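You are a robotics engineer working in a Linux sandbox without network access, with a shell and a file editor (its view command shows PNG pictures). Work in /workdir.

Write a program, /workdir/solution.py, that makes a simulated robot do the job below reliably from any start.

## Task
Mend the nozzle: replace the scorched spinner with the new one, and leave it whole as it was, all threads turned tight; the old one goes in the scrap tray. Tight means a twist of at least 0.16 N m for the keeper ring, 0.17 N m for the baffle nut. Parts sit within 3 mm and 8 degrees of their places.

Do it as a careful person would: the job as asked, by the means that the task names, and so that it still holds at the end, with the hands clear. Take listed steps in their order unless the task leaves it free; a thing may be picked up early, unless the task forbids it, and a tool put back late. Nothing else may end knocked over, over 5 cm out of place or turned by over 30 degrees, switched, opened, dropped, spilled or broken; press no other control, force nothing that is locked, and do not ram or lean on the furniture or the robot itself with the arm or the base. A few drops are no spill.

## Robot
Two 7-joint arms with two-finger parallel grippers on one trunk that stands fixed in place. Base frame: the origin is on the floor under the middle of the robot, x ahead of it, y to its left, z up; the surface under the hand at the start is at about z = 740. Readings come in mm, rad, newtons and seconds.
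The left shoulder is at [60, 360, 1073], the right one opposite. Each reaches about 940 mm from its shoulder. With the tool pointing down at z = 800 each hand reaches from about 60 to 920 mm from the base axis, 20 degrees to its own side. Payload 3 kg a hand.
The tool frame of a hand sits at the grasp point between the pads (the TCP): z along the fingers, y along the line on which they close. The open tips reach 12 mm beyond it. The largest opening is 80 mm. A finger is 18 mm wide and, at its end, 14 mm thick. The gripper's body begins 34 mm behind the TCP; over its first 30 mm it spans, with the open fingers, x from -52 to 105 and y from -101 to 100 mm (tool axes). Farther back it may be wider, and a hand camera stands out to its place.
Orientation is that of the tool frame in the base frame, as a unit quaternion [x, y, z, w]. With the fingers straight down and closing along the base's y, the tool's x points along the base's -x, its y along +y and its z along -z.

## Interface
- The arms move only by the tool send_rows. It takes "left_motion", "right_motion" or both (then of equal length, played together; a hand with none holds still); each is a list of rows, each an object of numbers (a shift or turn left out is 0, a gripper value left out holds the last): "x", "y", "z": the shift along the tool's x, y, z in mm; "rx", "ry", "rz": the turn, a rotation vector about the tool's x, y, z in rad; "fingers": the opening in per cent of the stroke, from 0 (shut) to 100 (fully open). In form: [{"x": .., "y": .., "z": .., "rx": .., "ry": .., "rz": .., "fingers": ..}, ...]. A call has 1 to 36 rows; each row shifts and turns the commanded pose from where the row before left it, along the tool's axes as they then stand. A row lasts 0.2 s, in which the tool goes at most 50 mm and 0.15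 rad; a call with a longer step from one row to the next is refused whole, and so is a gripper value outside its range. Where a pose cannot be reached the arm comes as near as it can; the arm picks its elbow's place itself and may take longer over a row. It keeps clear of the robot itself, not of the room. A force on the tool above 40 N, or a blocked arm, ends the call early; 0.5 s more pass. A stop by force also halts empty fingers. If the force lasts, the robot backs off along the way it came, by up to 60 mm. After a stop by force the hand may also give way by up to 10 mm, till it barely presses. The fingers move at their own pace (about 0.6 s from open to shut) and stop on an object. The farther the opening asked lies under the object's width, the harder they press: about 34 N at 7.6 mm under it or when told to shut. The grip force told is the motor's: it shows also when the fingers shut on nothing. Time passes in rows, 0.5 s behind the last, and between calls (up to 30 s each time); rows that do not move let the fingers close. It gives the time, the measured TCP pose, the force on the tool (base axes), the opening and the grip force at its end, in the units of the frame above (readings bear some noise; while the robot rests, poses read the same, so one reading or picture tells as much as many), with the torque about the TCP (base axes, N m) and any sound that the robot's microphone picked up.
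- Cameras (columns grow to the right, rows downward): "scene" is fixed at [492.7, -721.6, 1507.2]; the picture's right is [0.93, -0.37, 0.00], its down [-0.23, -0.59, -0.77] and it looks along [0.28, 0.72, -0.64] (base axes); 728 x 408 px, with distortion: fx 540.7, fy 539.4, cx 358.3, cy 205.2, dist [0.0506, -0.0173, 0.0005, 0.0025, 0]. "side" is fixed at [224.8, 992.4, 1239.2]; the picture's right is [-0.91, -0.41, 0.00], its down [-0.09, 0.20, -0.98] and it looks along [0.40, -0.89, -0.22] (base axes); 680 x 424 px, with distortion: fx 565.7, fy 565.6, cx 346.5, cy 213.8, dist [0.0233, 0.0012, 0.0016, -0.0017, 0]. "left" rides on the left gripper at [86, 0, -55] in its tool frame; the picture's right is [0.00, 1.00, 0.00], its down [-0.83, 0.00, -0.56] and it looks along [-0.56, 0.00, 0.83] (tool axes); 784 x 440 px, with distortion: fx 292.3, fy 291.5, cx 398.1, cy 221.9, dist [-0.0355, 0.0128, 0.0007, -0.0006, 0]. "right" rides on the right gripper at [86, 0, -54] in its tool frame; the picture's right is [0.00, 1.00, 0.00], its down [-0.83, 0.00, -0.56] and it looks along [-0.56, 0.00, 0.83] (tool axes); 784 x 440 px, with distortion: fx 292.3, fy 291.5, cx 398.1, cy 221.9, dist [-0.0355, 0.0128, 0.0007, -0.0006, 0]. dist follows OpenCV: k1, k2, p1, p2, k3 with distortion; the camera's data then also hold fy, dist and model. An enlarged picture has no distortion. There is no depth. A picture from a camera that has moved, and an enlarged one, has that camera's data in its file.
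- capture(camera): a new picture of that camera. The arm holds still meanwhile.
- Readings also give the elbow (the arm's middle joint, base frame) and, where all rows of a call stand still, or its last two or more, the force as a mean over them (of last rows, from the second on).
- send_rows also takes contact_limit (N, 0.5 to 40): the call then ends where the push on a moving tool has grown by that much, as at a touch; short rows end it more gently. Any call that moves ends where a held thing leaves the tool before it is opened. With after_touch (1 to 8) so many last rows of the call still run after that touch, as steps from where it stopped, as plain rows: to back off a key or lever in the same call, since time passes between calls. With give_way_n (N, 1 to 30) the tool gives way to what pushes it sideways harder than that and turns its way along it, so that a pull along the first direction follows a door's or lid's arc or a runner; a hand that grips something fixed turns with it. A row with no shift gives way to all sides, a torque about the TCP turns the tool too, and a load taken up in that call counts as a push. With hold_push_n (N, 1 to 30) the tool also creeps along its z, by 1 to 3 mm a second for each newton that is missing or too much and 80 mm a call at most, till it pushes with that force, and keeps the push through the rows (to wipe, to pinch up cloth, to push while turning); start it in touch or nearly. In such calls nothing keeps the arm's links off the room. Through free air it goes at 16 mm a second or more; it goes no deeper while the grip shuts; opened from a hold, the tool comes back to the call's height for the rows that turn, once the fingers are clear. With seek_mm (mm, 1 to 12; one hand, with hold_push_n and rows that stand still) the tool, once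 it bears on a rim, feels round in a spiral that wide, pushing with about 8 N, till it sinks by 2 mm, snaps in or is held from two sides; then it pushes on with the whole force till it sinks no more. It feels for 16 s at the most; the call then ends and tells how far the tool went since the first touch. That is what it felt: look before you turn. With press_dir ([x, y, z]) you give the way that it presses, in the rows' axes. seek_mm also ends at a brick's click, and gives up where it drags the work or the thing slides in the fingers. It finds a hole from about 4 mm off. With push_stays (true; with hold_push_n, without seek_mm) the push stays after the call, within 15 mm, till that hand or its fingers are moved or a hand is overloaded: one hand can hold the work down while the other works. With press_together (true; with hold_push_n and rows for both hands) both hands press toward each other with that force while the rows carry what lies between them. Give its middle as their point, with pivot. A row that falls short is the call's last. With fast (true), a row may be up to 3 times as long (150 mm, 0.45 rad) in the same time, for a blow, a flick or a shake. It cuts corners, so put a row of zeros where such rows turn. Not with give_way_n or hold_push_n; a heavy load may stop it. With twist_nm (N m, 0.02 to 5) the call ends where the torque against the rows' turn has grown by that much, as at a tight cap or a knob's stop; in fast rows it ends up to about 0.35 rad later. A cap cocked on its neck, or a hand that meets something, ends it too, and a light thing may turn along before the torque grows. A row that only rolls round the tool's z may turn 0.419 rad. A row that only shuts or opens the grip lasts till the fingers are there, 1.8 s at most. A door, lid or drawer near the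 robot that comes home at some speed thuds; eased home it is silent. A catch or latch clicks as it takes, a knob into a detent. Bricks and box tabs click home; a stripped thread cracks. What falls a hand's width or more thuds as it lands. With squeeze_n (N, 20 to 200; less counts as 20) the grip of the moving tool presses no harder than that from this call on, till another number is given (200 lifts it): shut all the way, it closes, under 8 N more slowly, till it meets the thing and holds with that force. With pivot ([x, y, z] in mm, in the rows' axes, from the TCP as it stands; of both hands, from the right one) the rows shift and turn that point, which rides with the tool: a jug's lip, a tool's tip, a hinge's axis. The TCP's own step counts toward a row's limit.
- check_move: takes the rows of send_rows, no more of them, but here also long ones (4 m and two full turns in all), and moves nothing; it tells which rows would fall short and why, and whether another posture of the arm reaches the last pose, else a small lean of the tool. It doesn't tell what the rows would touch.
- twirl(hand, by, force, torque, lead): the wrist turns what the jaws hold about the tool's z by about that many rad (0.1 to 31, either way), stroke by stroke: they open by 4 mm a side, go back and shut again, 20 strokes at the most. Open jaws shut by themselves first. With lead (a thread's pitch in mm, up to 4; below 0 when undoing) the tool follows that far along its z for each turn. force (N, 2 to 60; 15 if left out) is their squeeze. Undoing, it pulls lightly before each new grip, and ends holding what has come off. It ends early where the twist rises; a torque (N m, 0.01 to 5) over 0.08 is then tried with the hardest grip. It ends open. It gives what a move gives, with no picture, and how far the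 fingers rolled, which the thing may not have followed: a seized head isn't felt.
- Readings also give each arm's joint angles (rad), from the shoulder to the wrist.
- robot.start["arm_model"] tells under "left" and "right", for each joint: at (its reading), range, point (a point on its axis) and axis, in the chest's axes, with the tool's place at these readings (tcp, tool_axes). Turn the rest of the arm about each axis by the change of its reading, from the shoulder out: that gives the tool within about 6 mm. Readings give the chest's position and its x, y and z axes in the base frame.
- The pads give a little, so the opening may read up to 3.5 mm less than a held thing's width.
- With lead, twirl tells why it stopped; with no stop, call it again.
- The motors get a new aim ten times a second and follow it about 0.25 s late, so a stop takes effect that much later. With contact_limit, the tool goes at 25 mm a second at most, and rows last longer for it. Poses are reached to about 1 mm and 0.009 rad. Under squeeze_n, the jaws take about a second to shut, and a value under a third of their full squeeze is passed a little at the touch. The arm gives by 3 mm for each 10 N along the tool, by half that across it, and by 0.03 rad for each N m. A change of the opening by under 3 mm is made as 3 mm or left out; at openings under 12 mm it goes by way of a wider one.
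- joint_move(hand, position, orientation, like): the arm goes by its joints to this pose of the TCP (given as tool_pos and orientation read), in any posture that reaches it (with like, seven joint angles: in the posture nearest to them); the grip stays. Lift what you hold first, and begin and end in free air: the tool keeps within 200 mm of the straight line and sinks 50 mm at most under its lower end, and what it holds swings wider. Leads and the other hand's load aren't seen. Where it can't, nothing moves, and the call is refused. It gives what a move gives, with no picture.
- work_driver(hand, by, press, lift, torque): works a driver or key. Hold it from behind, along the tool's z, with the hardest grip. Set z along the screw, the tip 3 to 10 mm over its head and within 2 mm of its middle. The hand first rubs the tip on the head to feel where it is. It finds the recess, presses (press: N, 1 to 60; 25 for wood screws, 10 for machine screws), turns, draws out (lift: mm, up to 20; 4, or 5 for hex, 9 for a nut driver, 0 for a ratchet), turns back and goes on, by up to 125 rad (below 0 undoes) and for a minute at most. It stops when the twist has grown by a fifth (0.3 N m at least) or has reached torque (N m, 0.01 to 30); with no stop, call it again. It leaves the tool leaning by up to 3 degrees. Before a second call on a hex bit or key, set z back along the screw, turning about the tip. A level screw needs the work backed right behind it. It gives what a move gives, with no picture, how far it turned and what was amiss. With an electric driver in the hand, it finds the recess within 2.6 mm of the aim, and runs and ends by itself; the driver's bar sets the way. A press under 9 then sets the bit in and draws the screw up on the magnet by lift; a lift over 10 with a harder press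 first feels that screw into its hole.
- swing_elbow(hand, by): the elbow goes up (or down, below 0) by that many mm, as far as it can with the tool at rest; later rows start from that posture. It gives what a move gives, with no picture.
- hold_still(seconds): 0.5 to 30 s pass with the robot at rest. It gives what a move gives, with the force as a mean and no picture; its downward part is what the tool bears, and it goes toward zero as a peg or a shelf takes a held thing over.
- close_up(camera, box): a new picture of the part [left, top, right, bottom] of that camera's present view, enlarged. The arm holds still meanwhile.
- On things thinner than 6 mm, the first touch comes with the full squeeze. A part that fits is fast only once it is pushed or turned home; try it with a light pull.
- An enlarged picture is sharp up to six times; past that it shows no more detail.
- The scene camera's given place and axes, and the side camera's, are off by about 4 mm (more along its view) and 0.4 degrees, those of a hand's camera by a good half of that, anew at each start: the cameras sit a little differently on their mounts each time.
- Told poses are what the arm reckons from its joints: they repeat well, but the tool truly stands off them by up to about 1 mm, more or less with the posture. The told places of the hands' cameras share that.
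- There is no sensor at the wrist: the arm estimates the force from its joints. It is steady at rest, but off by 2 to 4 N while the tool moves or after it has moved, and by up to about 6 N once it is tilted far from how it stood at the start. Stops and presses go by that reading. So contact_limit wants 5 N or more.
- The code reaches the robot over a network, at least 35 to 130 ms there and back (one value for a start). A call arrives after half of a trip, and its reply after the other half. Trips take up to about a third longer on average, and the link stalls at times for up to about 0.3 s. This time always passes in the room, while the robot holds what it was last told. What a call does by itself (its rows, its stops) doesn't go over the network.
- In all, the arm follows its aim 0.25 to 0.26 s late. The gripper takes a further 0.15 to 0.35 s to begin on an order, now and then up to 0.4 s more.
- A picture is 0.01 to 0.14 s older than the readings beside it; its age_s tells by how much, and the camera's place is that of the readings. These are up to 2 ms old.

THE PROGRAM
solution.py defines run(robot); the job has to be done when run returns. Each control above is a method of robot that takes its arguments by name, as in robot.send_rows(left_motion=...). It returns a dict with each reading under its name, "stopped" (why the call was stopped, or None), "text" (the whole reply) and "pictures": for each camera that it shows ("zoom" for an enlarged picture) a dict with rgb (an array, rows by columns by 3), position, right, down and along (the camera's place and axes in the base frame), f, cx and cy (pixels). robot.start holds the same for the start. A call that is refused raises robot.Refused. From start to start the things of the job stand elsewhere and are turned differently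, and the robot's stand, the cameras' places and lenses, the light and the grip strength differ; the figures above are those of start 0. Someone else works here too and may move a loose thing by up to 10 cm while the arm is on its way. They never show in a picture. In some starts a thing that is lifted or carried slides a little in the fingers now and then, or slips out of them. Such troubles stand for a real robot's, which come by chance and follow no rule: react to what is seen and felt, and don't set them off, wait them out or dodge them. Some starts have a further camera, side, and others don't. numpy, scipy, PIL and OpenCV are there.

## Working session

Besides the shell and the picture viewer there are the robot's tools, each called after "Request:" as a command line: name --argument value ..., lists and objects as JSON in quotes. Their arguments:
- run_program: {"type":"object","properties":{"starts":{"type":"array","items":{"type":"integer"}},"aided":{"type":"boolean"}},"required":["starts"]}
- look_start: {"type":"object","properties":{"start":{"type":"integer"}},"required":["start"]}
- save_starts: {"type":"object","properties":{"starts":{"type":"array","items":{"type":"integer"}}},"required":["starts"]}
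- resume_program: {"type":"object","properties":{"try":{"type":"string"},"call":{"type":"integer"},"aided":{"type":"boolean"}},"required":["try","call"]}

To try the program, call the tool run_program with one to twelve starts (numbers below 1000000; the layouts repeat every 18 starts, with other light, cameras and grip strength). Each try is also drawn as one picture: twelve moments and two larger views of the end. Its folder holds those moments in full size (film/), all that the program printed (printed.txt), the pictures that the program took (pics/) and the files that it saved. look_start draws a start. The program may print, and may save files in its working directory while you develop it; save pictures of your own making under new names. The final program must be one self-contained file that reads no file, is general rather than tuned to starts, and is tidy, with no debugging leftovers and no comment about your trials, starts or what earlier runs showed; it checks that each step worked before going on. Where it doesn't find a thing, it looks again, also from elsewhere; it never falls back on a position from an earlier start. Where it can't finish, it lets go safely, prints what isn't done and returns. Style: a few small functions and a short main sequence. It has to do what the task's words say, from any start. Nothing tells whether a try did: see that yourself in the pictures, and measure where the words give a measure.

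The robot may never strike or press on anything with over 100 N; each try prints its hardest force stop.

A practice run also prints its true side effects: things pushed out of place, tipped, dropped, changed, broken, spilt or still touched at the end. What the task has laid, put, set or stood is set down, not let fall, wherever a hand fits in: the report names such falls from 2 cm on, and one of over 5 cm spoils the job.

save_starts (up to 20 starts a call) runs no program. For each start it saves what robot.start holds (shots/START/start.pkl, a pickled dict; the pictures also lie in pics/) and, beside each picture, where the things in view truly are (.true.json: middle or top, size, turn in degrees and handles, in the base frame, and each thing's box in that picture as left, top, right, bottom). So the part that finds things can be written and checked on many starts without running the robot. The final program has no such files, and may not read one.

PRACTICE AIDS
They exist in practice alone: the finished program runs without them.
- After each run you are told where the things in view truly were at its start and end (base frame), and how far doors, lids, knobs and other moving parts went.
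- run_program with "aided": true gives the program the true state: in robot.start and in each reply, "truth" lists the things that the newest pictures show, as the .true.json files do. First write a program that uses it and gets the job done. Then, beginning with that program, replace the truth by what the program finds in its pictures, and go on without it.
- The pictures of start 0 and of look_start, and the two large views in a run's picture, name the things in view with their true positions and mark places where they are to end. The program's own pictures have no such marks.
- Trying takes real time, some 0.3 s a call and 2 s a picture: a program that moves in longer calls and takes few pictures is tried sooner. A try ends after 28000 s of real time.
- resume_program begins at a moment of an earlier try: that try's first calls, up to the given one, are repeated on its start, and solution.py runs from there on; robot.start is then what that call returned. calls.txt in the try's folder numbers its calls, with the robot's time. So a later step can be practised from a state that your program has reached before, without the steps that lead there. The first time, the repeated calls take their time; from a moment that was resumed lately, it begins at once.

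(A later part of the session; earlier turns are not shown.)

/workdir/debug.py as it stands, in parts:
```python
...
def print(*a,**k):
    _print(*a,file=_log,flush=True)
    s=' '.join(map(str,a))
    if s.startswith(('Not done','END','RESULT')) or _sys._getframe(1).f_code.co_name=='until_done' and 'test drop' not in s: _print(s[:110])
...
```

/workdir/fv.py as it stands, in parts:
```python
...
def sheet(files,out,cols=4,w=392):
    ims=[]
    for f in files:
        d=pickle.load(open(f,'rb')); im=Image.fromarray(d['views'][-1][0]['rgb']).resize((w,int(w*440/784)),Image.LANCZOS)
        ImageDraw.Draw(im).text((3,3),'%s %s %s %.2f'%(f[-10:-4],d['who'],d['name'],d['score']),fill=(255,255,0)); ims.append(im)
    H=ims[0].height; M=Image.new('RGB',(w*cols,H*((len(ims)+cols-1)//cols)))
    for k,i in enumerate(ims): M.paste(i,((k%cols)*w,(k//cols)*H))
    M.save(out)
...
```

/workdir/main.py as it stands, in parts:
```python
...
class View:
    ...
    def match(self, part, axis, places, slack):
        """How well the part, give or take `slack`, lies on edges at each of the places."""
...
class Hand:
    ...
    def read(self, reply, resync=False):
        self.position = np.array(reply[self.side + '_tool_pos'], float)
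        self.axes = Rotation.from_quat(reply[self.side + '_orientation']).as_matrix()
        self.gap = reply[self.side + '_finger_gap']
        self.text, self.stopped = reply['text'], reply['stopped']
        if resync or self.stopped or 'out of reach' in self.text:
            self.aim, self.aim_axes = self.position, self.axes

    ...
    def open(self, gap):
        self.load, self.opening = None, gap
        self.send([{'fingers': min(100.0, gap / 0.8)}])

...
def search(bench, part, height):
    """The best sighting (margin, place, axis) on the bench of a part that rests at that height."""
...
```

Request:
run_program --starts '[120,124,125,126,127,128,129,130,131,132,133,134]' --aided true

```text
start 120: the program ran to its end; ended at 1244 s after 402 calls; force stops 0; side effects: none; picture: runs/032_start120/film.png
truly, at the start (base frame, mm): spinner middle [517.0, 83.0, 748.0], turned 5.0 degrees; baffle disc middle [660.0, -40.0, 909.0], turned -20.0 degrees; keeper ring middle [660.0, -40.0, 897.0], turned -20.0 degrees; baffle nut middle [660.0, -40.0, 919.0], turned -20.0 degrees; rubber bumper middle [660.0, -40.0, 883.0], turned -20.0 degrees; scrap top [728.0, 221.0, 744.0], turned -76.0 degrees
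truly, at the end (base frame, mm): spinner middle [660.0, -40.0, 888.0], turned -38.0 degrees; baffle disc middle [660.0, -40.0, 909.0], turned -20.0 degrees; keeper ring middle [660.0, -40.0, 897.0], turned 170.0 degrees; baffle nut middle [660.0, -40.0, 919.0], turned 82.0 degrees; rubber bumper middle [660.0, -40.0, 883.0], turned -28.0 degrees; scorched spinner middle [734.0, 217.0, 752.0], turned 49.0 degrees; scrap top [728.0, 221.0, 744.0], turned -76.0 degrees
rubber bumper: it slipped out of the fingers
rubber bumper: it does not sit well in the fingers
rubber bumper: it does not sit well in the fingers
END sim 1244 s, real 548 s, cpu 36

start 124: the program ran to its end; ended at 1038 s after 343 calls; force stops 0; side effects: none; picture: runs/032_start124/film.png
truly, at the start (base frame, mm): spinner middle [629.0, -176.0, 748.0], turned -114.0 degrees; baffle disc middle [710.0, -90.0, 909.0], turned -20.0 degrees; keeper ring middle [710.0, -90.0, 897.0], turned -20.0 degrees; baffle nut middle [710.0, -90.0, 919.0], turned -20.0 degrees; rubber bumper middle [710.0, -90.0, 883.0], turned -20.0 degrees; scrap top [719.0, 81.0, 744.0], turned 103.0 degrees; scrap tray middle [719.0, 81.0, 755.0], turned 103.0 degrees
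truly, at the end (base frame, mm): spinner middle [710.0, -89.0, 888.0], turned -132.0 degrees; baffle disc middle [711.0, -89.0, 909.0], turned -20.0 degrees; keeper ring middle [710.0, -90.0, 897.0], turned -20.0 degrees; baffle nut middle [710.0, -90.0, 919.0], turned 141.0 degrees; rubber bumper middle [710.0, -90.0, 883.0], turned -20.0 degrees; scorched spinner middle [722.0, 85.0, 752.0], turned 23.0 degrees; scrap top [719.0, 81.0, 744.0], turned 103.0 degrees
END sim 1038 s, real 462 s, cpu 29

start 125: the program ran to its end; ended at 1094 s after 341 calls; force stops 0; side effects: none; picture: runs/032_start125/film.png
truly, at the start (base frame, mm): spinner middle [697.0, 81.0, 748.0], turned -50.0 degrees; baffle disc middle [760.0, -40.0, 909.0], turned -20.0 degrees; keeper ring middle [760.0, -40.0, 897.0], turned -20.0 degrees; baffle nut middle [760.0, -40.0, 919.0], turned -20.0 degrees; rubber bumper middle [760.0, -40.0, 883.0], turned -20.0 degrees; scrap top [804.0, 217.0, 744.0], turned -56.0 degrees
truly, at the end (base frame, mm): spinner middle [761.0, -40.0, 888.0], turned -127.0 degrees; baffle disc middle [760.0, -40.0, 909.0], turned -20.0 degrees; keeper ring middle [760.0, -40.0, 897.0], turned -19.0 degrees; baffle nut middle [760.0, -40.0, 919.0], turned 144.0 degrees; rubber bumper middle [760.0, -40.0, 883.0], turned -14.0 degrees; scorched spinner middle [808.0, 213.0, 752.0], turned 57.0 degrees; scrap top [804.0, 217.0, 744.0], turned -56.0 degrees
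END sim 1094 s, real 464 s, cpu 19

start 126: the program ran to its end; ended at 1058 s after 321 calls; force stops 0; side effects: none; picture: runs/032_start126/film.png
truly, at the start (base frame, mm): spinner middle [686.0, -49.0, 748.0], turned -42.0 degrees; baffle disc middle [760.0, -190.0, 909.0], turned -20.0 degrees; keeper ring middle [760.0, -190.0, 897.0], turned -20.0 degrees; baffle nut middle [760.0, -190.0, 919.0], turned -20.0 degrees; rubber bumper middle [760.0, -190.0, 883.0], turned -20.0 degrees; scrap top [828.0, -34.0, 744.0], turned 116.0 degrees
truly, at the end (base frame, mm): spinner middle [760.0, -190.0, 888.0], turned -43.0 degrees; baffle disc middle [761.0, -190.0, 909.0], turned -20.0 degrees; keeper ring middle [760.0, -190.0, 897.0], turned -31.0 degrees; baffle nut middle [760.0, -190.0, 919.0], turned 143.0 degrees; rubber bumper middle [760.0, -190.0, 883.0], turned -13.0 degrees; scorched spinner middle [830.0, -34.0, 752.0], turned -1.0 degrees; scrap top [828.0, -34.0, 744.0], turned 116.0 degrees
END sim 1058 s, real 452 s, cpu 16

start 127: the program ran to its end; ended at 1078 s after 335 calls; force stops 0; side effects: none; picture: runs/032_start127/film.png
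truly, at the start (base frame, mm): spinner middle [618.0, -155.0, 748.0], turned 56.0 degrees; baffle disc middle [660.0, -40.0, 909.0], turned -20.0 degrees; keeper ring middle [660.0, -40.0, 897.0], turned -20.0 degrees; baffle nut middle [660.0, -40.0, 919.0], turned -20.0 degrees; rubber bumper middle [660.0, -40.0, 883.0], turned -20.0 degrees; scrap top [549.0, 99.0, 744.0], turned -51.0 degrees
truly, at the end (base frame, mm): spinner middle [660.0, -40.0, 888.0], turned 134.0 degrees; baffle disc middle [660.0, -40.0, 909.0], turned -20.0 degrees; keeper ring middle [660.0, -40.0, 897.0], turned 160.0 degrees; baffle nut middle [660.0, -40.0, 919.0], turned 144.0 degrees; rubber bumper middle [660.0, -40.0, 883.0], turned -32.0 degrees; scorched spinner middle [550.0, 102.0, 752.0], turned 49.0 degrees; scrap top [549.0, 99.0, 744.0], turned -51.0 degrees
END sim 1078 s, real 469 s, cpu 30

start 128: the program ran to its end; ended at 1156 s after 368 calls; force stops 0; side effects: none; picture: runs/032_start128/film.png
truly, at the start (base frame, mm): spinner middle [653.0, -28.0, 748.0], turned -59.0 degrees; baffle disc middle [660.0, -140.0, 909.0], turned -20.0 degrees; keeper ring middle [660.0, -140.0, 897.0], turned -20.0 degrees; baffle nut middle [660.0, -140.0, 919.0], turned -20.0 degrees; rubber bumper middle [660.0, -140.0, 883.0], turned -20.0 degrees; scrap top [788.0, 103.0, 744.0], turned -65.0 degrees
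truly, at the end (base frame, mm): spinner middle [660.0, -140.0, 888.0], turned 172.0 degrees; baffle disc middle [659.0, -140.0, 909.0], turned -20.0 degrees; keeper ring middle [660.0, -140.0, 897.0], turned 161.0 degrees; baffle nut middle [660.0, -140.0, 919.0], turned -34.0 degrees; rubber bumper middle [660.0, -140.0, 883.0], turned -15.0 degrees; scorched spinner middle [793.0, 102.0, 752.0], turned 31.0 degrees; scrap top [788.0, 103.0, 744.0], turned -65.0 degrees
END sim 1156 s, real 482 s, cpu 23

start 129: the program ran to its end; ended at 1025 s after 346 calls; force stops 0; side effects: none; picture: runs/032_start129/film.png
truly, at the start (base frame, mm): spinner middle [651.0, 12.0, 748.0], turned 10.0 degrees; baffle disc middle [760.0, -140.0, 909.0], turned -20.0 degrees; keeper ring middle [760.0, -140.0, 897.0], turned -20.0 degrees; baffle nut middle [760.0, -140.0, 919.0], turned -20.0 degrees; rubber bumper middle [760.0, -140.0, 883.0], turned -20.0 degrees; scrap top [802.0, 82.0, 744.0], turned 155.0 degrees; scrap tray middle [802.0, 82.0, 755.0], turned 155.0 degrees
truly, at the end (base frame, mm): spinner middle [760.0, -140.0, 888.0], turned -25.0 degrees; baffle disc middle [760.0, -140.0, 909.0], turned -19.0 degrees; keeper ring middle [760.0, -140.0, 897.0], turned 160.0 degrees; baffle nut middle [760.0, -140.0, 919.0], turned 142.0 degrees; rubber bumper middle [760.0, -140.0, 883.0], turned -16.0 degrees; scorched spinner middle [805.0, 77.0, 752.0], turned 83.0 degrees; scrap top [802.0, 82.0, 744.0], turned 155.0 degrees
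END sim 1025 s, real 445 s, cpu 20

start 130: the program ran to its end; ended at 1104 s after 370 calls; force stops 0; side effects: none; picture: runs/032_start130/film.png
truly, at the start (base frame, mm): spinner middle [712.0, -22.0, 748.0], turned -113.0 degrees; baffle disc middle [660.0, -140.0, 909.0], turned -20.0 degrees; keeper ring middle [660.0, -140.0, 897.0], turned -20.0 degrees; baffle nut middle [660.0, -140.0, 919.0], turned -20.0 degrees; rubber bumper middle [660.0, -140.0, 883.0], turned -20.0 degrees; scorched spinner middle [660.0, -140.0, 888.0], turned -20.0 degrees; scrap top [721.0, 114.0, 744.0], turned -103.0 degrees; scrap tray middle [721.0, 114.0, 755.0], turned -103.0 degrees
truly, at the end (base frame, mm): spinner middle [660.0, -140.0, 888.0], turned 160.0 degrees; baffle disc middle [659.0, -140.0, 909.0], turned -19.0 degrees; keeper ring middle [660.0, -140.0, 897.0], turned 160.0 degrees; baffle nut middle [660.0, -140.0, 919.0], turned 142.0 degrees; rubber bumper middle [660.0, -140.0, 883.0], turned -8.0 degrees; scorched spinner middle [723.0, 116.0, 752.0], turned 178.0 degrees; scrap top [721.0, 113.0, 744.0], turned -103.0 degrees
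END sim 1104 s, real 503 s, cpu 30

start 131: the program ran to its end; ended at 1077 s after 333 calls; force stops 0; side effects: none; picture: runs/032_start131/film.png
truly, at the start (base frame, mm): spinner middle [743.0, -39.0, 748.0], turned -11.0 degrees; baffle disc middle [710.0, -140.0, 909.0], turned -20.0 degrees; keeper ring middle [710.0, -140.0, 897.0], turned -20.0 degrees; baffle nut middle [710.0, -140.0, 919.0], turned -20.0 degrees; rubber bumper middle [710.0, -140.0, 883.0], turned -20.0 degrees; scrap top [575.0, 9.0, 744.0], turned 135.0 degrees
truly, at the end (base frame, mm): spinner middle [710.0, -140.0, 888.0], turned 56.0 degrees; baffle disc middle [710.0, -140.0, 909.0], turned -20.0 degrees; keeper ring middle [710.0, -140.0, 897.0], turned 160.0 degrees; baffle nut middle [710.0, -140.0, 919.0], turned 144.0 degrees; rubber bumper middle [710.0, -140.0, 883.0], turned -22.0 degrees; scorched spinner middle [583.0, 6.0, 752.0], turned 66.0 degrees; scrap top [575.0, 9.0, 744.0], turned 135.0 degrees
END sim 1077 s, real 486 s, cpu 23

start 132: the program ran to its end; ended at 1041 s after 347 calls; force stops 0; side effects: none; picture: runs/032_start132/film.png
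truly, at the start (base frame, mm): spinner middle [547.0, 14.0, 748.0], turned 163.0 degrees; baffle disc middle [760.0, -90.0, 909.0], turned -20.0 degrees; baffle nut middle [760.0, -90.0, 919.0], turned -20.0 degrees; rubber bumper middle [760.0, -90.0, 883.0], turned -20.0 degrees; scrap top [746.0, 65.0, 744.0], turned -100.0 degrees
truly, at the end (base frame, mm): spinner middle [760.0, -89.0, 888.0], turned 130.0 degrees; baffle disc middle [760.0, -90.0, 909.0], turned 7.0 degrees; keeper ring middle [760.0, -90.0, 897.0], turned 161.0 degrees; baffle nut middle [760.0, -90.0, 919.0], turned 143.0 degrees; rubber bumper middle [760.0, -90.0, 883.0], turned -13.0 degrees; scorched spinner middle [748.0, 68.0, 752.0], turned 138.0 degrees; scrap top [746.0, 65.0, 744.0], turned -100.0 degrees
baffle disc: the fingers closed to 0.0 mm, not on the part
END sim 1042 s, real 469 s, cpu 24

start 133: the program ran to its end; ended at 1197 s after 337 calls; force stops 0; side effects: none; picture: runs/032_start133/film.png
truly, at the start (base frame, mm): spinner middle [694.0, -162.0, 748.0], turned 35.0 degrees; baffle disc middle [760.0, -90.0, 909.0], turned -20.0 degrees; keeper ring middle [760.0, -90.0, 897.0], turned -20.0 degrees; baffle nut middle [760.0, -90.0, 919.0], turned -20.0 degrees; rubber bumper middle [760.0, -90.0, 883.0], turned -20.0 degrees; scrap top [596.0, 117.0, 744.0], turned 18.0 degrees; scrap tray middle [596.0, 117.0, 755.0], turned 18.0 degrees; leaflet middle [955.0, 26.0, 873.0], turned -78.0 degrees
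truly, at the end (base frame, mm): spinner middle [760.0, -90.0, 888.0], turned 27.0 degrees; baffle disc middle [760.0, -90.0, 909.0], turned -20.0 degrees; keeper ring middle [760.0, -90.0, 897.0], turned 160.0 degrees; baffle nut middle [760.0, -90.0, 919.0], turned 140.0 degrees; rubber bumper middle [760.0, -90.0, 883.0], turned -19.0 degrees; scorched spinner middle [601.0, 121.0, 752.0], turned 58.0 degrees; scrap top [596.0, 117.0, 744.0], turned 18.0 degrees
END sim 1197 s, real 538 s, cpu 25

start 134: the program ran to its end; ended at 1165 s after 388 calls; force stops 0; side effects: none; picture: runs/032_start134/film.png
truly, at the start (base frame, mm): spinner middle [473.0, 128.0, 748.0], turned 109.0 degrees; baffle disc middle [660.0, 10.0, 909.0], turned -20.0 degrees; keeper ring middle [660.0, 10.0, 897.0], turned -20.0 degrees; baffle nut middle [660.0, 10.0, 919.0], turned -20.0 degrees; rubber bumper middle [660.0, 10.0, 883.0], turned -20.0 degrees; scrap top [717.0, 167.0, 744.0], turned -170.0 degrees
truly, at the end (base frame, mm): spinner middle [660.0, 11.0, 888.0], turned 58.0 degrees; baffle disc middle [660.0, 10.0, 909.0], turned -20.0 degrees; keeper ring middle [660.0, 10.0, 897.0], turned 167.0 degrees; baffle nut middle [660.0, 10.0, 919.0], turned 175.0 degrees; rubber bumper middle [660.0, 10.0, 883.0], turned -10.0 degrees; scorched spinner middle [723.0, 166.0, 752.0], turned 11.0 degrees; scrap top [717.0, 167.0, 744.0], turned -170.0 degrees
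keeper ring: it slipped out of the fingers
baffle nut: the fingers closed to 0.0 mm, not on the part
END sim 1165 s, real 528 s, cpu 30
```

```bash
cd /workdir; for s in 120 126 134; do echo == $s; awk '/^ tighten/{p=1} /^put_on/{p=0} p' runs/032_start$s/log.txt | grep -E "tighten|twirl" | cut -c1-330; done; echo; grep -n -B12 -A8 "does not sit" runs/032_start120/log.txt | cut -c1-200 | head -90
```

```text
== 120
 tighten keeper ring #250
    #251 733s twirl force=30 by=23.896753472735355 lead=1.5 torqu=0.35 [660.2, -39.9, 912.9] yaw -1.76 lean 0.01 F [-0.5, -0.1, 0.1] gap 57.2 >> fingers rolled: 17.453 / strokes: 7
    #253 772s twirl force=30 by=6.443753472735358 lead=1.5 torqu=0.35 [660.1, -40.1, 910.9] yaw 0.76 lean -0.00 F [0.0, -0.4, -1.4] gap 57.2 >> fingers rolled: 3.526 / strokes: 4 / stopped: the twist at the wrist rose to the torque asked for
    #255 785s twirl force=30 by=4.0 lead=1.5 torqu=0.35 [660.5, -39.8, 910.2] yaw 0.72 lean -0.00 F [0.0, 0.4, -1.0] gap 57.6 >> fingers rolled: 0.017 / strokes: 2 / stopped: the twist at the wrist rose to the torque asked for
 tighten baffle nut #308
    #309 919s twirl force=30 by=31 lead=1.0 torqu=0.35 [659.9, -40.1, 931.4] yaw -1.40 lean 0.01 F [0.2, -0.6, 0.3] gap 37.8 >> fingers rolled: 17.104 / strokes: 6
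    #311 983s twirl force=30 by=22.081837720205826 lead=1.0 torqu=0.35 [660.2, -39.4, 928.4] yaw -1.76 lean -0.00 F [-0.2, -1.3, -0.3] gap 37.8 >> fingers rolled: 16.057 / strokes: 6
    #313 1020s twirl force=30 by=6.024837720205829 lead=1.0 torqu=0.35 [660.0, -40.1, 928.3] yaw -0.33 lean -0.01 F [-0.2, -1.3, -0.6] gap 36.7 >> fingers rolled: 5.201 / strokes: 4 / stopped: the twist at the wrist rose to the torque asked for
    #315 1042s twirl force=30 by=4.0 lead=1.0 torqu=0.35 [660.2, -40.4, 928.7] yaw -1.16 lean 0.00 F [-1.1, 0.4, -0.9] gap 37.1 >> fingers rolled: 3.997 / strokes: 2
    #317 1074s twirl force=30 by=4.0 lead=1.0 torqu=0.35 [659.8, -40.6, 928.0] yaw 1.13 lean 0.00 F [-1.0, 0.1, -0.1] gap 38.2 >> fingers rolled: 3.997 / strokes: 3
    #319 1112s twirl force=30 by=4.0 lead=1.0 torqu=0.35 [659.6, -39.7, 927.8] yaw 2.18 lean 0.00 F [-1.7, -1.2, -0.8] gap 37.4 >> fingers rolled: 3.107 / strokes: 5 / stopped: the twist at the wrist rose to the torque asked for
== 126
 tighten keeper ring #217
    #218 703s twirl force=30 by=22.84955592153876 lead=1.5 torqu=0.35 [760.2, -189.8, 912.7] yaw -1.58 lean -0.01 F [-1.4, 0.3, -1.0] gap 57.1 >> fingers rolled: 17.279 / strokes: 7
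    #220 731s twirl force=30 by=5.570555921538757 lead=1.5 torqu=0.35 [759.5, -189.8, 910.1] yaw -0.36 lean -0.01 F [0.2, -0.9, 0.6] gap 57.3 >> fingers rolled: 1.78 / strokes: 3 / stopped: the twist at the wrist rose to the torque asked for
    #222 745s twirl force=30 by=4.0 lead=1.5 torqu=0.35 [760.6, -190.1, 911.5] yaw -0.41 lean -0.00 F [-1.5, 0.3, -0.9] gap 57.1 >> fingers rolled: 0.017 / strokes: 2 / stopped: the twist at the wrist rose to the torque asked for
 tighten baffle nut #275
    #276 883s twirl force=30 by=31 lead=1.0 torqu=0.35 [760.0, -190.1, 932.2] yaw -1.76 lean 0.01 F [-1.3, -1.4, 0.1] gap 37.6 >> fingers rolled: 17.453 / strokes: 7
    #278 947s twirl force=30 by=18.90540433197473 lead=1.0 torqu=0.35 [760.0, -190.3, 928.6] yaw -1.77 lean 0.00 F [-1.7, 0.6, -0.3] gap 37.8 >> fingers rolled: 15.708 / strokes: 6
    #280 976s twirl force=30 by=4.0 lead=1.0 torqu=0.35 [760.6, -190.0, 927.8] yaw 0.51 lean -0.01 F [-0.9, -0.7, -1.1] gap 37.8 >> fingers rolled: 3.997 / strokes: 3
    #282 991s twirl force=30 by=4.0 lead=1.0 torqu=0.35 [760.3, -190.0, 927.8] yaw 0.69 lean 0.01 F [-1.6, -0.2, -1.4] gap 37.8 >> fingers rolled: 0.82 / strokes: 2 / stopped: the twist at the wrist rose to the torque asked for
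    #284 1005s twirl force=30 by=4.0 lead=1.0 torqu=0.35 [760.2, -190.0, 929.0] yaw 0.63 lean 0.00 F [-1.1, -0.7, -0.7] gap 37.8 >> fingers rolled: 0.017 / strokes: 2 / stopped: the twist at the wrist rose to the torque asked for
== 134
 tighten keeper ring #256
    #257 740s twirl force=30 by=24.52507200345322 lead=1.5 torqu=0.35 [660.0, 10.1, 912.0] yaw -1.22 lean -0.00 F [-1.3, -0.7, -1.3] gap 56.1 >> fingers rolled: 16.93 / strokes: 6
    #259 769s twirl force=30 by=7.59507200345322 lead=1.5 torqu=0.35 [659.9, 10.2, 912.0] yaw 0.73 lean 0.00 F [-1.3, 1.0, -1.2] gap 57.1 >> fingers rolled: 2.199 / strokes: 3 / stopped: the twist at the wrist rose to the torque asked for
    #261 783s twirl force=30 by=5.396072003453219 lead=1.5 torqu=0.35 [659.9, 10.2, 911.8] yaw 0.68 lean 0.00 F [-2.7, -0.2, -0.7] gap 57.2 >> fingers rolled: 0.017 / strokes: 2 / stopped: the twist at the wrist rose to the torque asked for
 tighten baffle nut #342
    #343 956s twirl force=30 by=31 lead=1.0 torqu=0.35 [659.7, 10.1, 933.0] yaw -1.23 lean 0.01 F [-1.5, 0.1, -1.0] gap 36.7 >> fingers rolled: 16.93 / strokes: 6
    #345 1020s twirl force=30 by=21.941678454846418 lead=1.0 torqu=0.35 [660.0, 10.0, 929.6] yaw -1.24 lean 0.01 F [-1.1, 0.8, -1.1] gap 37.7 >> fingers rolled: 15.708 / strokes: 6
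    #347 1058s twirl force=30 by=6.233678454846419 lead=1.0 torqu=0.35 [659.9, 10.3, 928.8] yaw 0.70 lean -0.00 F [-1.4, 0.4, -1.6] gap 37.7 >> fingers rolled: 4.974 / strokes: 4 / stopped: the twist at the wrist rose to the torque asked for
    #349 1099s twirl force=30 by=4.0 lead=1.0 torqu=0.35 [658.9, 10.3, 928.4] yaw -0.15 lean -0.00 F [-1.0, 0.7, -1.6] gap 37.1 >> fingers rolled: 3.997 / strokes: 6
    #351 1112s twirl force=30 by=4.0 lead=1.0 torqu=0.35 [659.9, 10.0, 928.4] yaw -0.41 lean 0.00 F [-2.3, 0.6, -0.6] gap 37.7 >> fingers rolled: 0.035 / strokes: 2 / stopped: the twist at the wrist rose to the torque asked for

396- grasp rubber bumper #330
397- choose rubber bumper #330
398-  plan (array([ 521.93, -160.04,  795.1 ]), np.float64(0.4499999999999986), 0.0)
399-    #332 1128s send_ right=1 [522.0, -160.3, 850.2] yaw 0.45 lean 0.00 F [-0.3, -0.3, 0.5] gap 23.4 
400-    #333 1132s send_ right=14 conta=8 [522.0, -160.5, 795.4] yaw 0.45 lean 0.00 F [-1.7, -0.1, 1.0] gap 23.4 
401-    #334 1133s send_ right=1 squee=200 [521.9, -160.4, 795.5] yaw 0.46 lean -0.00 F [-1.5, 0.0, 1.4] gap 9.4 
402- lift rubber bumper #334
403-    #335 1134s send_ right=2 [521.5, -160.9, 815.0] yaw 0.46 lean 0.00 F [-1.0, -1.0, -1.3] gap 9.0 
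404- insert rubber bumper #335
405-    #336 1136s send_ right=11 [521.9, -160.7, 998.0] yaw 0.46 lean 0.00 F [-1.0, -0.1, -2.1] gap 9.0 
406-    #337 1138s send_ right=6 [660.8, -13.9, 1000.7] yaw -0.00 lean -0.00 F [-1.1, -1.3, -1.0] gap 9.0 
407-  FIT41 insert rubber bumper [662.48 -38.05 945.55] score 0.30 d_guess [1.5  1.65 0.25] err [ 2.48  1.95 -2.45] tilt 4 yaw -25.0
408:rubber bumper: it does not sit well in the fingers
409- empty_hands #339
410- park #339
411- choose rubber bumper #339
412-  plan (array([ 524.62, -160.85,  795.5 ]), np.float64(0.4499999999999986), 0.0)
413-    #341 1141s send_ right=5 [524.9, -160.9, 998.6] yaw 0.45 lean 0.00 F [-0.3, 0.3, -0.6] gap 9.0 
414-    #342 1150s send_ right=36 conta=10 [524.4, -161.5, 818.4] yaw 0.45 lean 0.00 F [-0.8, -0.2, 0.3] gap 9.0 
415-    #343 1151s send_ right=2 conta=10 [524.3, -161.2, 809.8] yaw 0.45 lean 0.00 F [-1.3, 0.1, 1.1] gap 9.0 
416-    #344 1153s send_ right=13 conta=6 [524.5, -161.2, 794.9] yaw 0.45 lean 0.00 F [-1.9, 0.3, 0.7] gap 9.0 >> stopped in row 10 (right hand): touch
--
429- grasp rubber bumper #353
430- choose rubber bumper #353
431-  plan (array([ 525.41, -162.59,  795.1 ]), np.float64(0.4499999999999986), 0.0)
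432-    #355 1167s send_ right=1 [524.2, -161.7, 849.1] yaw 0.45 lean 0.00 F [0.2, 0.2, 0.9] gap 23.8 
433-    #356 1170s send_ right=14 conta=8 [524.7, -162.0, 794.8] yaw 0.45 lean -0.00 F [-0.4, -0.6, 1.4] gap 23.8 
434-    #357 1171s send_ right=1 squee=200 [524.6, -162.0, 794.8] yaw 0.45 lean -0.00 F [-0.6, -0.1, 1.4] gap 9.0 
435- lift rubber bumper #357
436-    #358 1173s send_ right=3 [525.2, -162.6, 815.2] yaw 0.45 lean -0.00 F [-1.0, -0.7, -0.4] gap 9.0 
437- insert rubber bumper #358
438-    #359 1175s send_ right=11 [523.5, -162.7, 996.7] yaw 0.45 lean -0.00 F [0.8, -0.2, -2.8] gap 9.0 
439-    #360 1177s send_ right=6 [659.2, -14.6, 999.0] yaw 0.00 lean -0.00 F [-1.0, -1.0, -1.5] gap 9.0 
440-  FIT43 insert rubber bumper [660.02 -40.8  946.7 ] score 0.34 d_guess [ 0.35 -0.4   2.4 ] err [ 1.02 -0.8   0.7 ] tilt 3 yaw -27.0
441:rubber bumper: it does not sit well in the fingers
442- empty_hands #362
443- park #362
444- choose rubber bumper #362
445-  plan (array([ 524.35, -160.97,  794.8 ]), np.float64(0.4499999999999986), 0.0)
446-    #364 1180s send_ right=5 [524.8, -160.2, 998.4] yaw 0.45 lean 0.01 F [-0.2, 0.2, -2.1] gap 9.0 
447-    #365 1189s send_ right=36 conta=10 [523.7, -161.2, 822.1] yaw 0.45 lean 0.00 F [0.0, 0.0, -1.3] gap 9.0 
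448-    #366 1190s send_ right=2 conta=10 [524.4, -161.1, 812.3] yaw 0.45 lean 0.01 F [-0.9, -0.5, 1.0] gap 9.0 
449-    #367 1193s send_ right=14 conta=6 [524.9, -161.3, 794.7] yaw 0.45 lean 0.01 F [0.6, 0.0, 0.8] gap 9.0 >> stopped in row 11 (right hand): touch
```

```bash
cd /workdir; cat > t40.py <<'EOF'
import glob,re
for part in ('baffle nut','keeper ring'):
    print(part)
    for f in sorted(glob.glob('runs/02[7]*/log.txt')+glob.glob('runs/03[12]*/log.txt')):
        L=open(f).read().split('\n')
        ti=[i for i,l in enumerate(L) if l.startswith(' tighten '+part)]
        if not ti: continue
        i=ti[-1]
        pre=[l for l in L[:i] if 'inspect '+part in l and 'yaw' in l][-1]
        post=[l for l in L[i:] if 'inspect '+part in l and 'yaw' in l]
        j=i+1; r=[]
        while not L[j].startswith(('put_on',' empty')):
            m=re.search(r'torqu=([\d.]+).*rolled: ([\d.-]+)',L[j])
            if m: r.append('%.1f%s%s'%(float(m[2]),'*' if 'asked for' in L[j] else '','' if m[1]=='0.35' else '@'+m[1]))
            j+=1
        g=lambda l: (float(l.split('yaw')[-1]), re.search(r'\[(.*?)\]',l)[1].split()[2], re.search(r'err \[(.*?)\]',l)[1].split()[2])
        a=g(pre); b=g(post[0]) if post else None
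        print(f[5:17],'in %6.0f z %.1f'%(a[0],float(a[1])-float(a[2])),'end %6.0f  mod180 %4.0f'%(b[0],b[0]%180) if b else None,' '.join(r))
EOF
python3 t40.py
```

```text
baffle nut
031_start112 in    163 z 919.0 end    142  mod180  142 17.6 15.7 4.0 0.6* 2.9*
031_start113 in    157 z 919.0 end    135  mod180  135 17.3 15.9 4.6* 4.0 0.0*
031_start114 in    164 z 919.0 end    144  mod180  144 17.3 15.7 5.0* 0.0*
031_start115 in    165 z 919.0 end    142  mod180  142 17.3 15.7 4.0 0.7* 0.0*
031_start116 in    164 z 919.0 end    141  mod180  141 16.9 15.7 5.0* 1.5*
031_start117 in    165 z 919.0 end    143  mod180  143 17.3 15.7 5.0* 0.0*
031_start118 in    164 z 919.0 end    143  mod180  143 17.6 15.7 4.5* 2.7*
031_start119 in    165 z 919.0 end    143  mod180  143 17.3 15.7 4.8* 0.0*
031_start121 in    164 z 919.0 end    141  mod180  141 17.1 15.7 5.0* 0.0*
031_start122 in    165 z 919.0 end    141  mod180  141 17.1 15.9 4.8* 0.0*
031_start123 in    165 z 919.0 end    145  mod180  145 17.3 15.7 5.0* 0.0*
032_start120 in    165 z 919.0 end     82  mod180   82 17.1 16.1 5.2* 4.0 4.0 3.1*
032_start124 in    164 z 919.0 end    141  mod180  141 17.1 15.7 5.0* 0.0*
032_start125 in    165 z 919.0 end    144  mod180  144 17.1 15.7 5.0* 0.5*
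032_start126 in    165 z 919.0 end    143  mod180  143 17.5 15.7 4.0 0.8* 0.0*
032_start127 in    165 z 919.0 end    144  mod180  144 17.1 15.7 5.2* 0.0*
032_start128 in    -14 z 919.0 end    -34  mod180  146 17.1 16.2 4.5* 2.9*
032_start129 in    164 z 919.0 end    142  mod180  142 17.3 15.7 5.0* 0.0*
032_start130 in    164 z 919.0 end    142  mod180  142 17.6 15.7 4.5* 2.1*
032_start131 in    164 z 919.0 end    144  mod180  144 17.3 15.9 4.6* 2.9*
032_start132 in    164 z 919.0 end    143  mod180  143 17.3 15.7 5.0* 0.0*
032_start133 in    165 z 919.0 end    140  mod180  140 17.3 15.7 5.0* 9.1 4.0 4.0 1.6*
032_start134 in   -164 z 919.0 end    175  mod180  175 16.9 15.7 5.0* 4.0 0.0*
keeper ring
031_start112 in    136 z 894.5 end    135  mod180  135 17.1 2.1* 0.3*
031_start113 in    163 z 894.5 end    161  mod180  161 17.1 1.8* 0.0*
031_start114 in      3 z 894.5 end      3  mod180    3 17.5 1.8* 0.0*
031_start115 in    169 z 894.5 end    166  mod180  166 17.3 1.7* 0.0*
031_start116 in    161 z 894.5 end    160  mod180  160 16.9 2.2* 0.0*
031_start117 in   -143 z 894.5 end   -145  mod180   35 17.1 1.6* 0.0*
031_start118 in     -1 z 894.5 end     -2  mod180  178 17.1 2.1* 0.0*
031_start119 in      3 z 894.5 end      4  mod180    4 17.3 1.5* 0.0*
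031_start121 in    160 z 894.5 end    159  mod180  159 16.9 1.9* 0.0*
031_start122 in    162 z 894.5 end    161  mod180  161 17.1 1.7* 0.0*
031_start123 in    141 z 894.5 end    139  mod180  139 17.3 1.6* 0.0*
032_start120 in    172 z 894.5 end    170  mod180  170 17.5 3.5* 0.0*
032_start124 in    -19 z 894.5 end    -20  mod180  160 17.1 1.6* 0.0*
032_start125 in    -18 z 894.5 end    -19  mod180  161 17.1 1.7* 0.0*
032_start126 in    -31 z 894.5 end    -31  mod180  149 17.3 1.8* 0.0*
032_start127 in    161 z 894.5 end    160  mod180  160 16.9 2.1* 0.0*
032_start128 in    162 z 894.5 end    161  mod180  161 16.9 2.2* 0.0*
032_start129 in    160 z 894.5 end    160  mod180  160 17.3 1.5* 0.0*
032_start130 in    162 z 894.5 end    160  mod180  160 17.6 1.4* 0.0*
032_start131 in    162 z 894.5 end    160  mod180  160 17.5 1.6* 0.3*
032_start132 in    162 z 894.5 end    161  mod180  161 17.3 1.7* 0.0*
032_start133 in    161 z 894.5 end    160  mod180  160 17.3 1.6* 0.0*
032_start134 in    168 z 894.5 end    167  mod180  167 16.9 2.2* 0.0*
```

```bash
cd /workdir; cat > t41.py <<'EOF'
import glob,re,collections
S=collections.defaultdict(list)
for f in sorted(glob.glob('runs/03[12]*/log.txt')):
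    for l in open(f):
        m=re.match(r'\s+FIT(\d+) (insert|inspect|find_nozzle) (.*?) \[(.*?)\] score ([\d.-]+).*err \[(.*?)\] tilt (\d+)',l)
        if m:
            z=float(m[4].split()[2]); e=[float(x) for x in m[6].split()]
            if max(map(abs,e))<12: S[m[2],m[3],z>800].append((float(m[5]),f[14:17],m[1],m[7]))
for k,v in sorted(S.items()):
    v.sort(); print(k,len(v),'median %.2f'%v[len(v)//2][0],' '.join('%.2f(%s#%s t%s)'%x for x in v[:5]))
EOF
python3 t41.py; cat fv.py
```

```text
('find_nozzle', 'rubber bumper', True) 24 median 0.75 0.64(112#2 t0) 0.64(115#6 t0) 0.67(120#9 t0) 0.69(120#9 t0) 0.71(113#3 t0)
('insert', 'baffle disc', True) 23 median 0.85 0.79(122#24 t1) 0.79(125#27 t0) 0.80(126#25 t0) 0.82(112#30 t0) 0.82(115#43 t0)
('insert', 'baffle nut', True) 24 median 0.73 0.63(127#28 t1) 0.63(133#27 t1) 0.64(115#46 t0) 0.67(123#26 t0) 0.68(124#33 t0)
('insert', 'keeper ring', True) 23 median 0.80 0.73(115#39 t0) 0.73(117#23 t0) 0.75(121#25 t0) 0.75(123#19 t0) 0.77(112#26 t0)
('insert', 'new spinner', True) 24 median 0.62 0.45(121#19 t0) 0.53(127#18 t0) 0.54(121#22 t0) 0.55(123#16 t0) 0.58(124#23 t0)
('insert', 'rubber bumper', True) 25 median 0.44 0.30(120#41 t4) 0.34(120#43 t3) 0.36(126#32 t5) 0.37(130#42 t3) 0.38(127#32 t3)
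('inspect', 'baffle disc', False) 47 median 0.93 0.80(117#26 t0) 0.81(117#10 t0) 0.83(127#11 t0) 0.84(127#24 t0) 0.85(112#29 t0)
('inspect', 'baffle disc', True) 46 median 0.84 0.42(115#14 t0) 0.61(112#9 t0) 0.63(113#26 t0) 0.76(124#31 t0) 0.76(126#26 t0)
('inspect', 'baffle nut', False) 48 median 0.91 0.85(121#10 t0) 0.85(134#37 t0) 0.86(127#9 t0) 0.86(131#8 t0) 0.87(112#53 t0)
('inspect', 'baffle nut', True) 70 median 0.74 0.18(112#34 t40) 0.62(112#7 t0) 0.65(112#56 t0) 0.68(120#17 t0) 0.68(120#39 t0)
('inspect', 'keeper ring', False) 48 median 1.00 0.92(127#13 t0) 0.92(127#20 t0) 0.95(112#12 t0) 0.95(117#22 t0) 0.96(112#19 t0)
('inspect', 'keeper ring', True) 70 median 0.76 0.62(112#28 t0) 0.69(121#27 t0) 0.69(127#22 t0) 0.69(127#23 t0) 0.71(112#11 t0)
('inspect', 'new spinner', False) 34 median 1.03 0.77(115#34 t0) 0.79(133#15 t0) 0.88(124#21 t0) 0.93(113#16 t0) 0.95(128#16 t0)
('inspect', 'new spinner', True) 24 median 0.65 0.53(134#19 t0) 0.61(121#20 t0) 0.62(113#19 t0) 0.62(119#30 t0) 0.63(125#21 t0)
('inspect', 'rubber bumper', False) 48 median 0.97 0.84(112#6 t0) 0.85(117#33 t0) 0.87(117#6 t0) 0.89(112#57 t0) 0.89(127#7 t0)
('inspect', 'rubber bumper', True) 70 median 0.77 0.47(115#51 t0) 0.68(115#52 t0) 0.70(117#36 t0) 0.71(115#10 t0) 0.72(117#35 t0)
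('inspect', 'scorched spinner', False) 36 median 0.94 0.67(120#24 t0) 0.68(120#25 t0) 0.73(116#15 t0) 0.73(117#18 t0) 0.73(128#15 t0)
('inspect', 'scorched spinner', True) 23 median 0.58 0.33(115#30 t0) 0.54(117#16 t0) 0.54(127#14 t0) 0.55(112#13 t0) 0.56(120#23 t0)
import pickle,sys,glob,numpy as np
from PIL import Image, ImageDraw
def sheet(files,out,cols=4,w=392):
    ims=[]
    for f in files:
        d=pickle.load(open(f,'rb')); im=Image.fromarray(d['views'][-1][0]['rgb']).resize((w,int(w*440/784)),Image.LANCZOS)
        ImageDraw.Draw(im).text((3,3),'%s %s %s %.2f'%(f[-10:-4],d['who'],d['name'],d['score']),fill=(255,255,0)); ims.append(im)
    H=ims[0].height; M=Image.new('RGB',(w*cols,H*((len(ims)+cols-1)//cols)))
    for k,i in enumerate(ims): M.paste(i,((k%cols)*w,(k//cols)*H))
    M.save(out)
if __name__=='__main__':
    r=sys.argv[1]; sheet(['runs/%s/fit%03d.pkl'%(r,int(n)) for n in sys.argv[3:]],'o.png',int(sys.argv[2]),1568//int(sys.argv[2]))
```

```bash
cd /workdir; python3 - <<'EOF'
import fv
fv.sheet(['runs/032_start120/fit041.pkl','runs/032_start120/fit043.pkl','runs/032_start126/fit032.pkl','runs/032_start130/fit042.pkl','runs/031_start121/fit019.pkl','runs/032_start127/fit018.pkl'],'o.png',3,500)
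EOF
grep -h -A6 "insert rubber bumper \[" runs/03[12]*/log.txt | grep -E "FIT|conta=6|seek" | cut -c1-170 | head -70
```

```text
  FIT58 insert rubber bumper [ 661.31 -137.    946.  ] score 0.48 d_guess [2.05 1.7  0.1 ] err [1.31 1.   0.  ] tilt 2 yaw -20.0
    #430 1155s send_ right=25 conta=6 [659.8, -113.5, 938.9] yaw 0.00 lean -0.00 F [1.3, -0.4, -1.2] gap 9.2 
  FIT32 insert rubber bumper [ 709.95 -137.7   947.7 ] score 0.49 d_guess [0.15 2.2  1.6 ] err [-0.05  1.3   0.7 ] tilt 2 yaw -19.0
    #323 1056s send_ right=25 conta=6 [711.1, -114.0, 937.5] yaw 0.00 lean 0.00 F [-1.0, -0.5, 0.7] gap 9.2 
  FIT36 insert rubber bumper [761.03 -89.   945.9 ] score 0.60 d_guess [ 0.65  1.3  -0.1 ] err [ 1.03 -1.   -0.1 ] tilt 1 yaw -29.0
    #346 1077s send_ right=25 conta=6 [760.8, -65.3, 938.7] yaw 0.00 lean -0.01 F [1.1, 0.3, -0.7] gap 9.3 
  FIT50 insert rubber bumper [760.11 -88.   945.75] score 0.53 d_guess [0.5  1.6  0.15] err [0.11 0.   0.75] tilt 1 yaw -20.0
    #388 1136s send_ right=26 conta=6 [760.1, -63.7, 940.2] yaw 0.00 lean -0.00 F [-0.2, 0.0, 0.5] gap 9.0 
  FIT32 insert rubber bumper [661.06  11.7  948.3 ] score 0.43 d_guess [0.  2.2 2.6] err [0.06 1.7  1.3 ] tilt 3 yaw -17.0
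    #321 1045s send_ right=25 conta=6 [660.4, 35.7, 940.2] yaw 0.00 lean -0.00 F [0.6, -0.9, -0.3] gap 9.0 
  FIT34 insert rubber bumper [ 659.25 -189.25  947.35] score 0.41 d_guess [-1.35  2.75  3.35] err [-0.75  1.75  1.35] tilt 3 yaw -20.0
    #353 1135s send_ right=25 conta=6 [660.1, -164.0, 940.3] yaw -0.00 lean -0.00 F [0.8, 0.9, 0.6] gap 9.0 
  FIT30 insert rubber bumper [ 659.62 -137.    947.35] score 0.49 d_guess [-0.4   2.3   0.15] err [-0.38  2.    0.35] tilt 2 yaw -27.0
    #303 1058s send_ right=25 conta=6 [660.6, -112.7, 938.0] yaw 0.00 lean 0.00 F [-0.5, -0.3, 0.6] gap 9.3 
  FIT43 insert rubber bumper [758.99 -87.3  945.65] score 0.41 d_guess [-0.35  2.4  -0.35] err [-1.01  1.7   0.65] tilt 3 yaw -19.0
    #388 1156s send_ right=25 conta=6 [760.2, -63.6, 938.4] yaw 0.00 lean -0.00 F [0.0, 0.5, 0.7] gap 9.2 
  FIT36 insert rubber bumper [659.59 -87.95 945.4 ] score 0.61 d_guess [-0.55  1.15  0.4 ] err [0.59 0.05 0.4 ] tilt 1 yaw -21.0
    #353 1072s send_ right=26 conta=6 [659.6, -64.1, 941.2] yaw 0.00 lean -0.00 F [-0.5, 2.9, -0.7] gap 9.4 
  FIT31 insert rubber bumper [709.2  -86.95 946.55] score 0.48 d_guess [-1.05  2.65  1.65] err [-0.8   2.05  0.55] tilt 2 yaw -3.0
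    #320 1035s send_ right=25 conta=6 [710.6, -63.4, 937.7] yaw -0.00 lean -0.01 F [-0.6, -0.3, -0.2] gap 9.4 
  FIT30 insert rubber bumper [ 659.97 -188.85  947.85] score 0.53 d_guess [1.05 1.55 0.95] err [-0.03  1.15  1.85] tilt 2 yaw -27.0
    #301 1029s send_ right=25 conta=6 [661.7, -162.9, 939.2] yaw 0.00 lean -0.01 F [1.3, 1.0, 0.3] gap 9.4 
  FIT41 insert rubber bumper [662.48 -38.05 945.55] score 0.30 d_guess [1.5  1.65 0.25] err [ 2.48  1.95 -2.45] tilt 4 yaw -25.0
  FIT43 insert rubber bumper [660.02 -40.8  946.7 ] score 0.34 d_guess [ 0.35 -0.4   2.4 ] err [ 1.02 -0.8   0.7 ] tilt 3 yaw -27.0
  FIT45 insert rubber bumper [662.46 -39.35 945.2 ] score 0.41 d_guess [1.05 0.95 0.5 ] err [ 1.46 -0.35  0.2 ] tilt 2 yaw -27.0
    #387 1223s send_ right=25 conta=6 [660.7, -14.5, 940.2] yaw -0.00 lean 0.00 F [-0.7, -0.2, 0.3] gap 9.0 
  FIT37 insert rubber bumper [709.03 -91.   944.65] score 0.54 d_guess [-1.05  0.4  -0.35] err [ 1.03 -2.   -1.35] tilt 2 yaw -22.0
    #328 1018s send_ right=25 conta=6 [708.6, -64.5, 938.9] yaw 0.00 lean -0.00 F [0.9, 1.7, 0.8] gap 9.1 
  FIT34 insert rubber bumper [761.25 -37.65 945.6 ] score 0.53 d_guess [1.55 0.95 1.2 ] err [0.25 0.35 0.6 ] tilt 2 yaw -17.0
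    #326 1072s send_ right=25 conta=6 [760.7, -13.7, 939.1] yaw 0.00 lean 0.00 F [-0.5, 0.2, 1.6] gap 9.5 
  FIT32 insert rubber bumper [ 763.78 -188.55  944.  ] score 0.36 d_guess [ 3.45  1.15 -1.6 ] err [ 2.78  1.45 -3.  ] tilt 5 yaw -20.0
    #306 1036s send_ right=25 conta=6 [759.8, -164.3, 940.7] yaw -0.00 lean 0.00 F [-1.1, 0.8, -0.2] gap 8.8 
  FIT32 insert rubber bumper [658.82 -40.25 946.1 ] score 0.38 d_guess [-0.85  0.25  0.3 ] err [ 0.82 -0.25  0.1 ] tilt 3 yaw -31.0
    #320 1057s send_ right=25 conta=6 [659.6, -14.1, 940.6] yaw 0.00 lean -0.00 F [0.8, 1.6, 0.9] gap 9.1 
  FIT32 insert rubber bumper [ 657.93 -137.3   949.35] score 0.38 d_guess [-2.95  2.9   3.05] err [-2.07  2.7   3.35] tilt 3 yaw -20.0
    #353 1134s send_ right=25 conta=6 [658.9, -113.7, 940.5] yaw 0.00 lean 0.00 F [1.0, 0.4, 0.4] gap 9.0 
  FIT37 insert rubber bumper [ 762.54 -138.55  944.3 ] score 0.45 d_guess [ 2.05  0.85 -0.9 ] err [ 2.54 -0.55 -1.7 ] tilt 2 yaw -19.0
    #331 1005s send_ right=25 conta=6 [759.9, -113.8, 937.8] yaw -0.00 lean -0.00 F [-1.1, -1.3, 2.2] gap 9.3 
  FIT42 insert rubber bumper [ 660.87 -137.8   946.9 ] score 0.37 d_guess [0.75 1.2  1.8 ] err [0.87 0.2  0.9 ] tilt 3 yaw -7.0
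    #355 1083s send_ right=25 conta=6 [660.4, -114.4, 940.2] yaw 0.00 lean -0.00 F [1.9, -1.3, 0.9] gap 9.1 
  FIT31 insert rubber bumper [ 708.13 -137.85  947.5 ] score 0.44 d_guess [-1.8   2.45  1.3 ] err [-0.87  1.15  1.5 ] tilt 2 yaw -21.0
    #318 1056s send_ right=25 conta=6 [708.8, -113.7, 938.4] yaw 0.00 lean -0.01 F [0.8, 0.0, -0.2] gap 9.3 
  FIT37 insert rubber bumper [758.58 -87.7  947.4 ] score 0.43 d_guess [-1.45  2.2   2.2 ] err [-1.42  1.3   1.4 ] tilt 2 yaw -20.0
    #332 1020s send_ right=25 conta=6 [759.8, -63.5, 937.9] yaw -0.00 lean -0.01 F [0.0, -0.5, -0.3] gap 9.1 
  FIT31 insert rubber bumper [760.3 -88.2 946. ] score 0.46 d_guess [-0.3  2.   1.4] err [-0.7  0.8  0. ] tilt 2 yaw -18.0
    #322 1177s send_ right=25 conta=6 [760.0, -64.5, 938.3] yaw 0.00 lean 0.00 F [-0.6, -0.6, 0.5] gap 9.1 
  FIT42 insert rubber bumper [659.31  12.35 946.85] score 0.44 d_guess [-0.2   2.65  0.75] err [0.31 0.35 0.85] tilt 2 yaw -3.0
    #373 1143s send_ right=25 conta=6 [659.6, 36.5, 939.2] yaw 0.00 lean 0.00 F [-0.4, -1.3, -0.7] gap 9.1 
```

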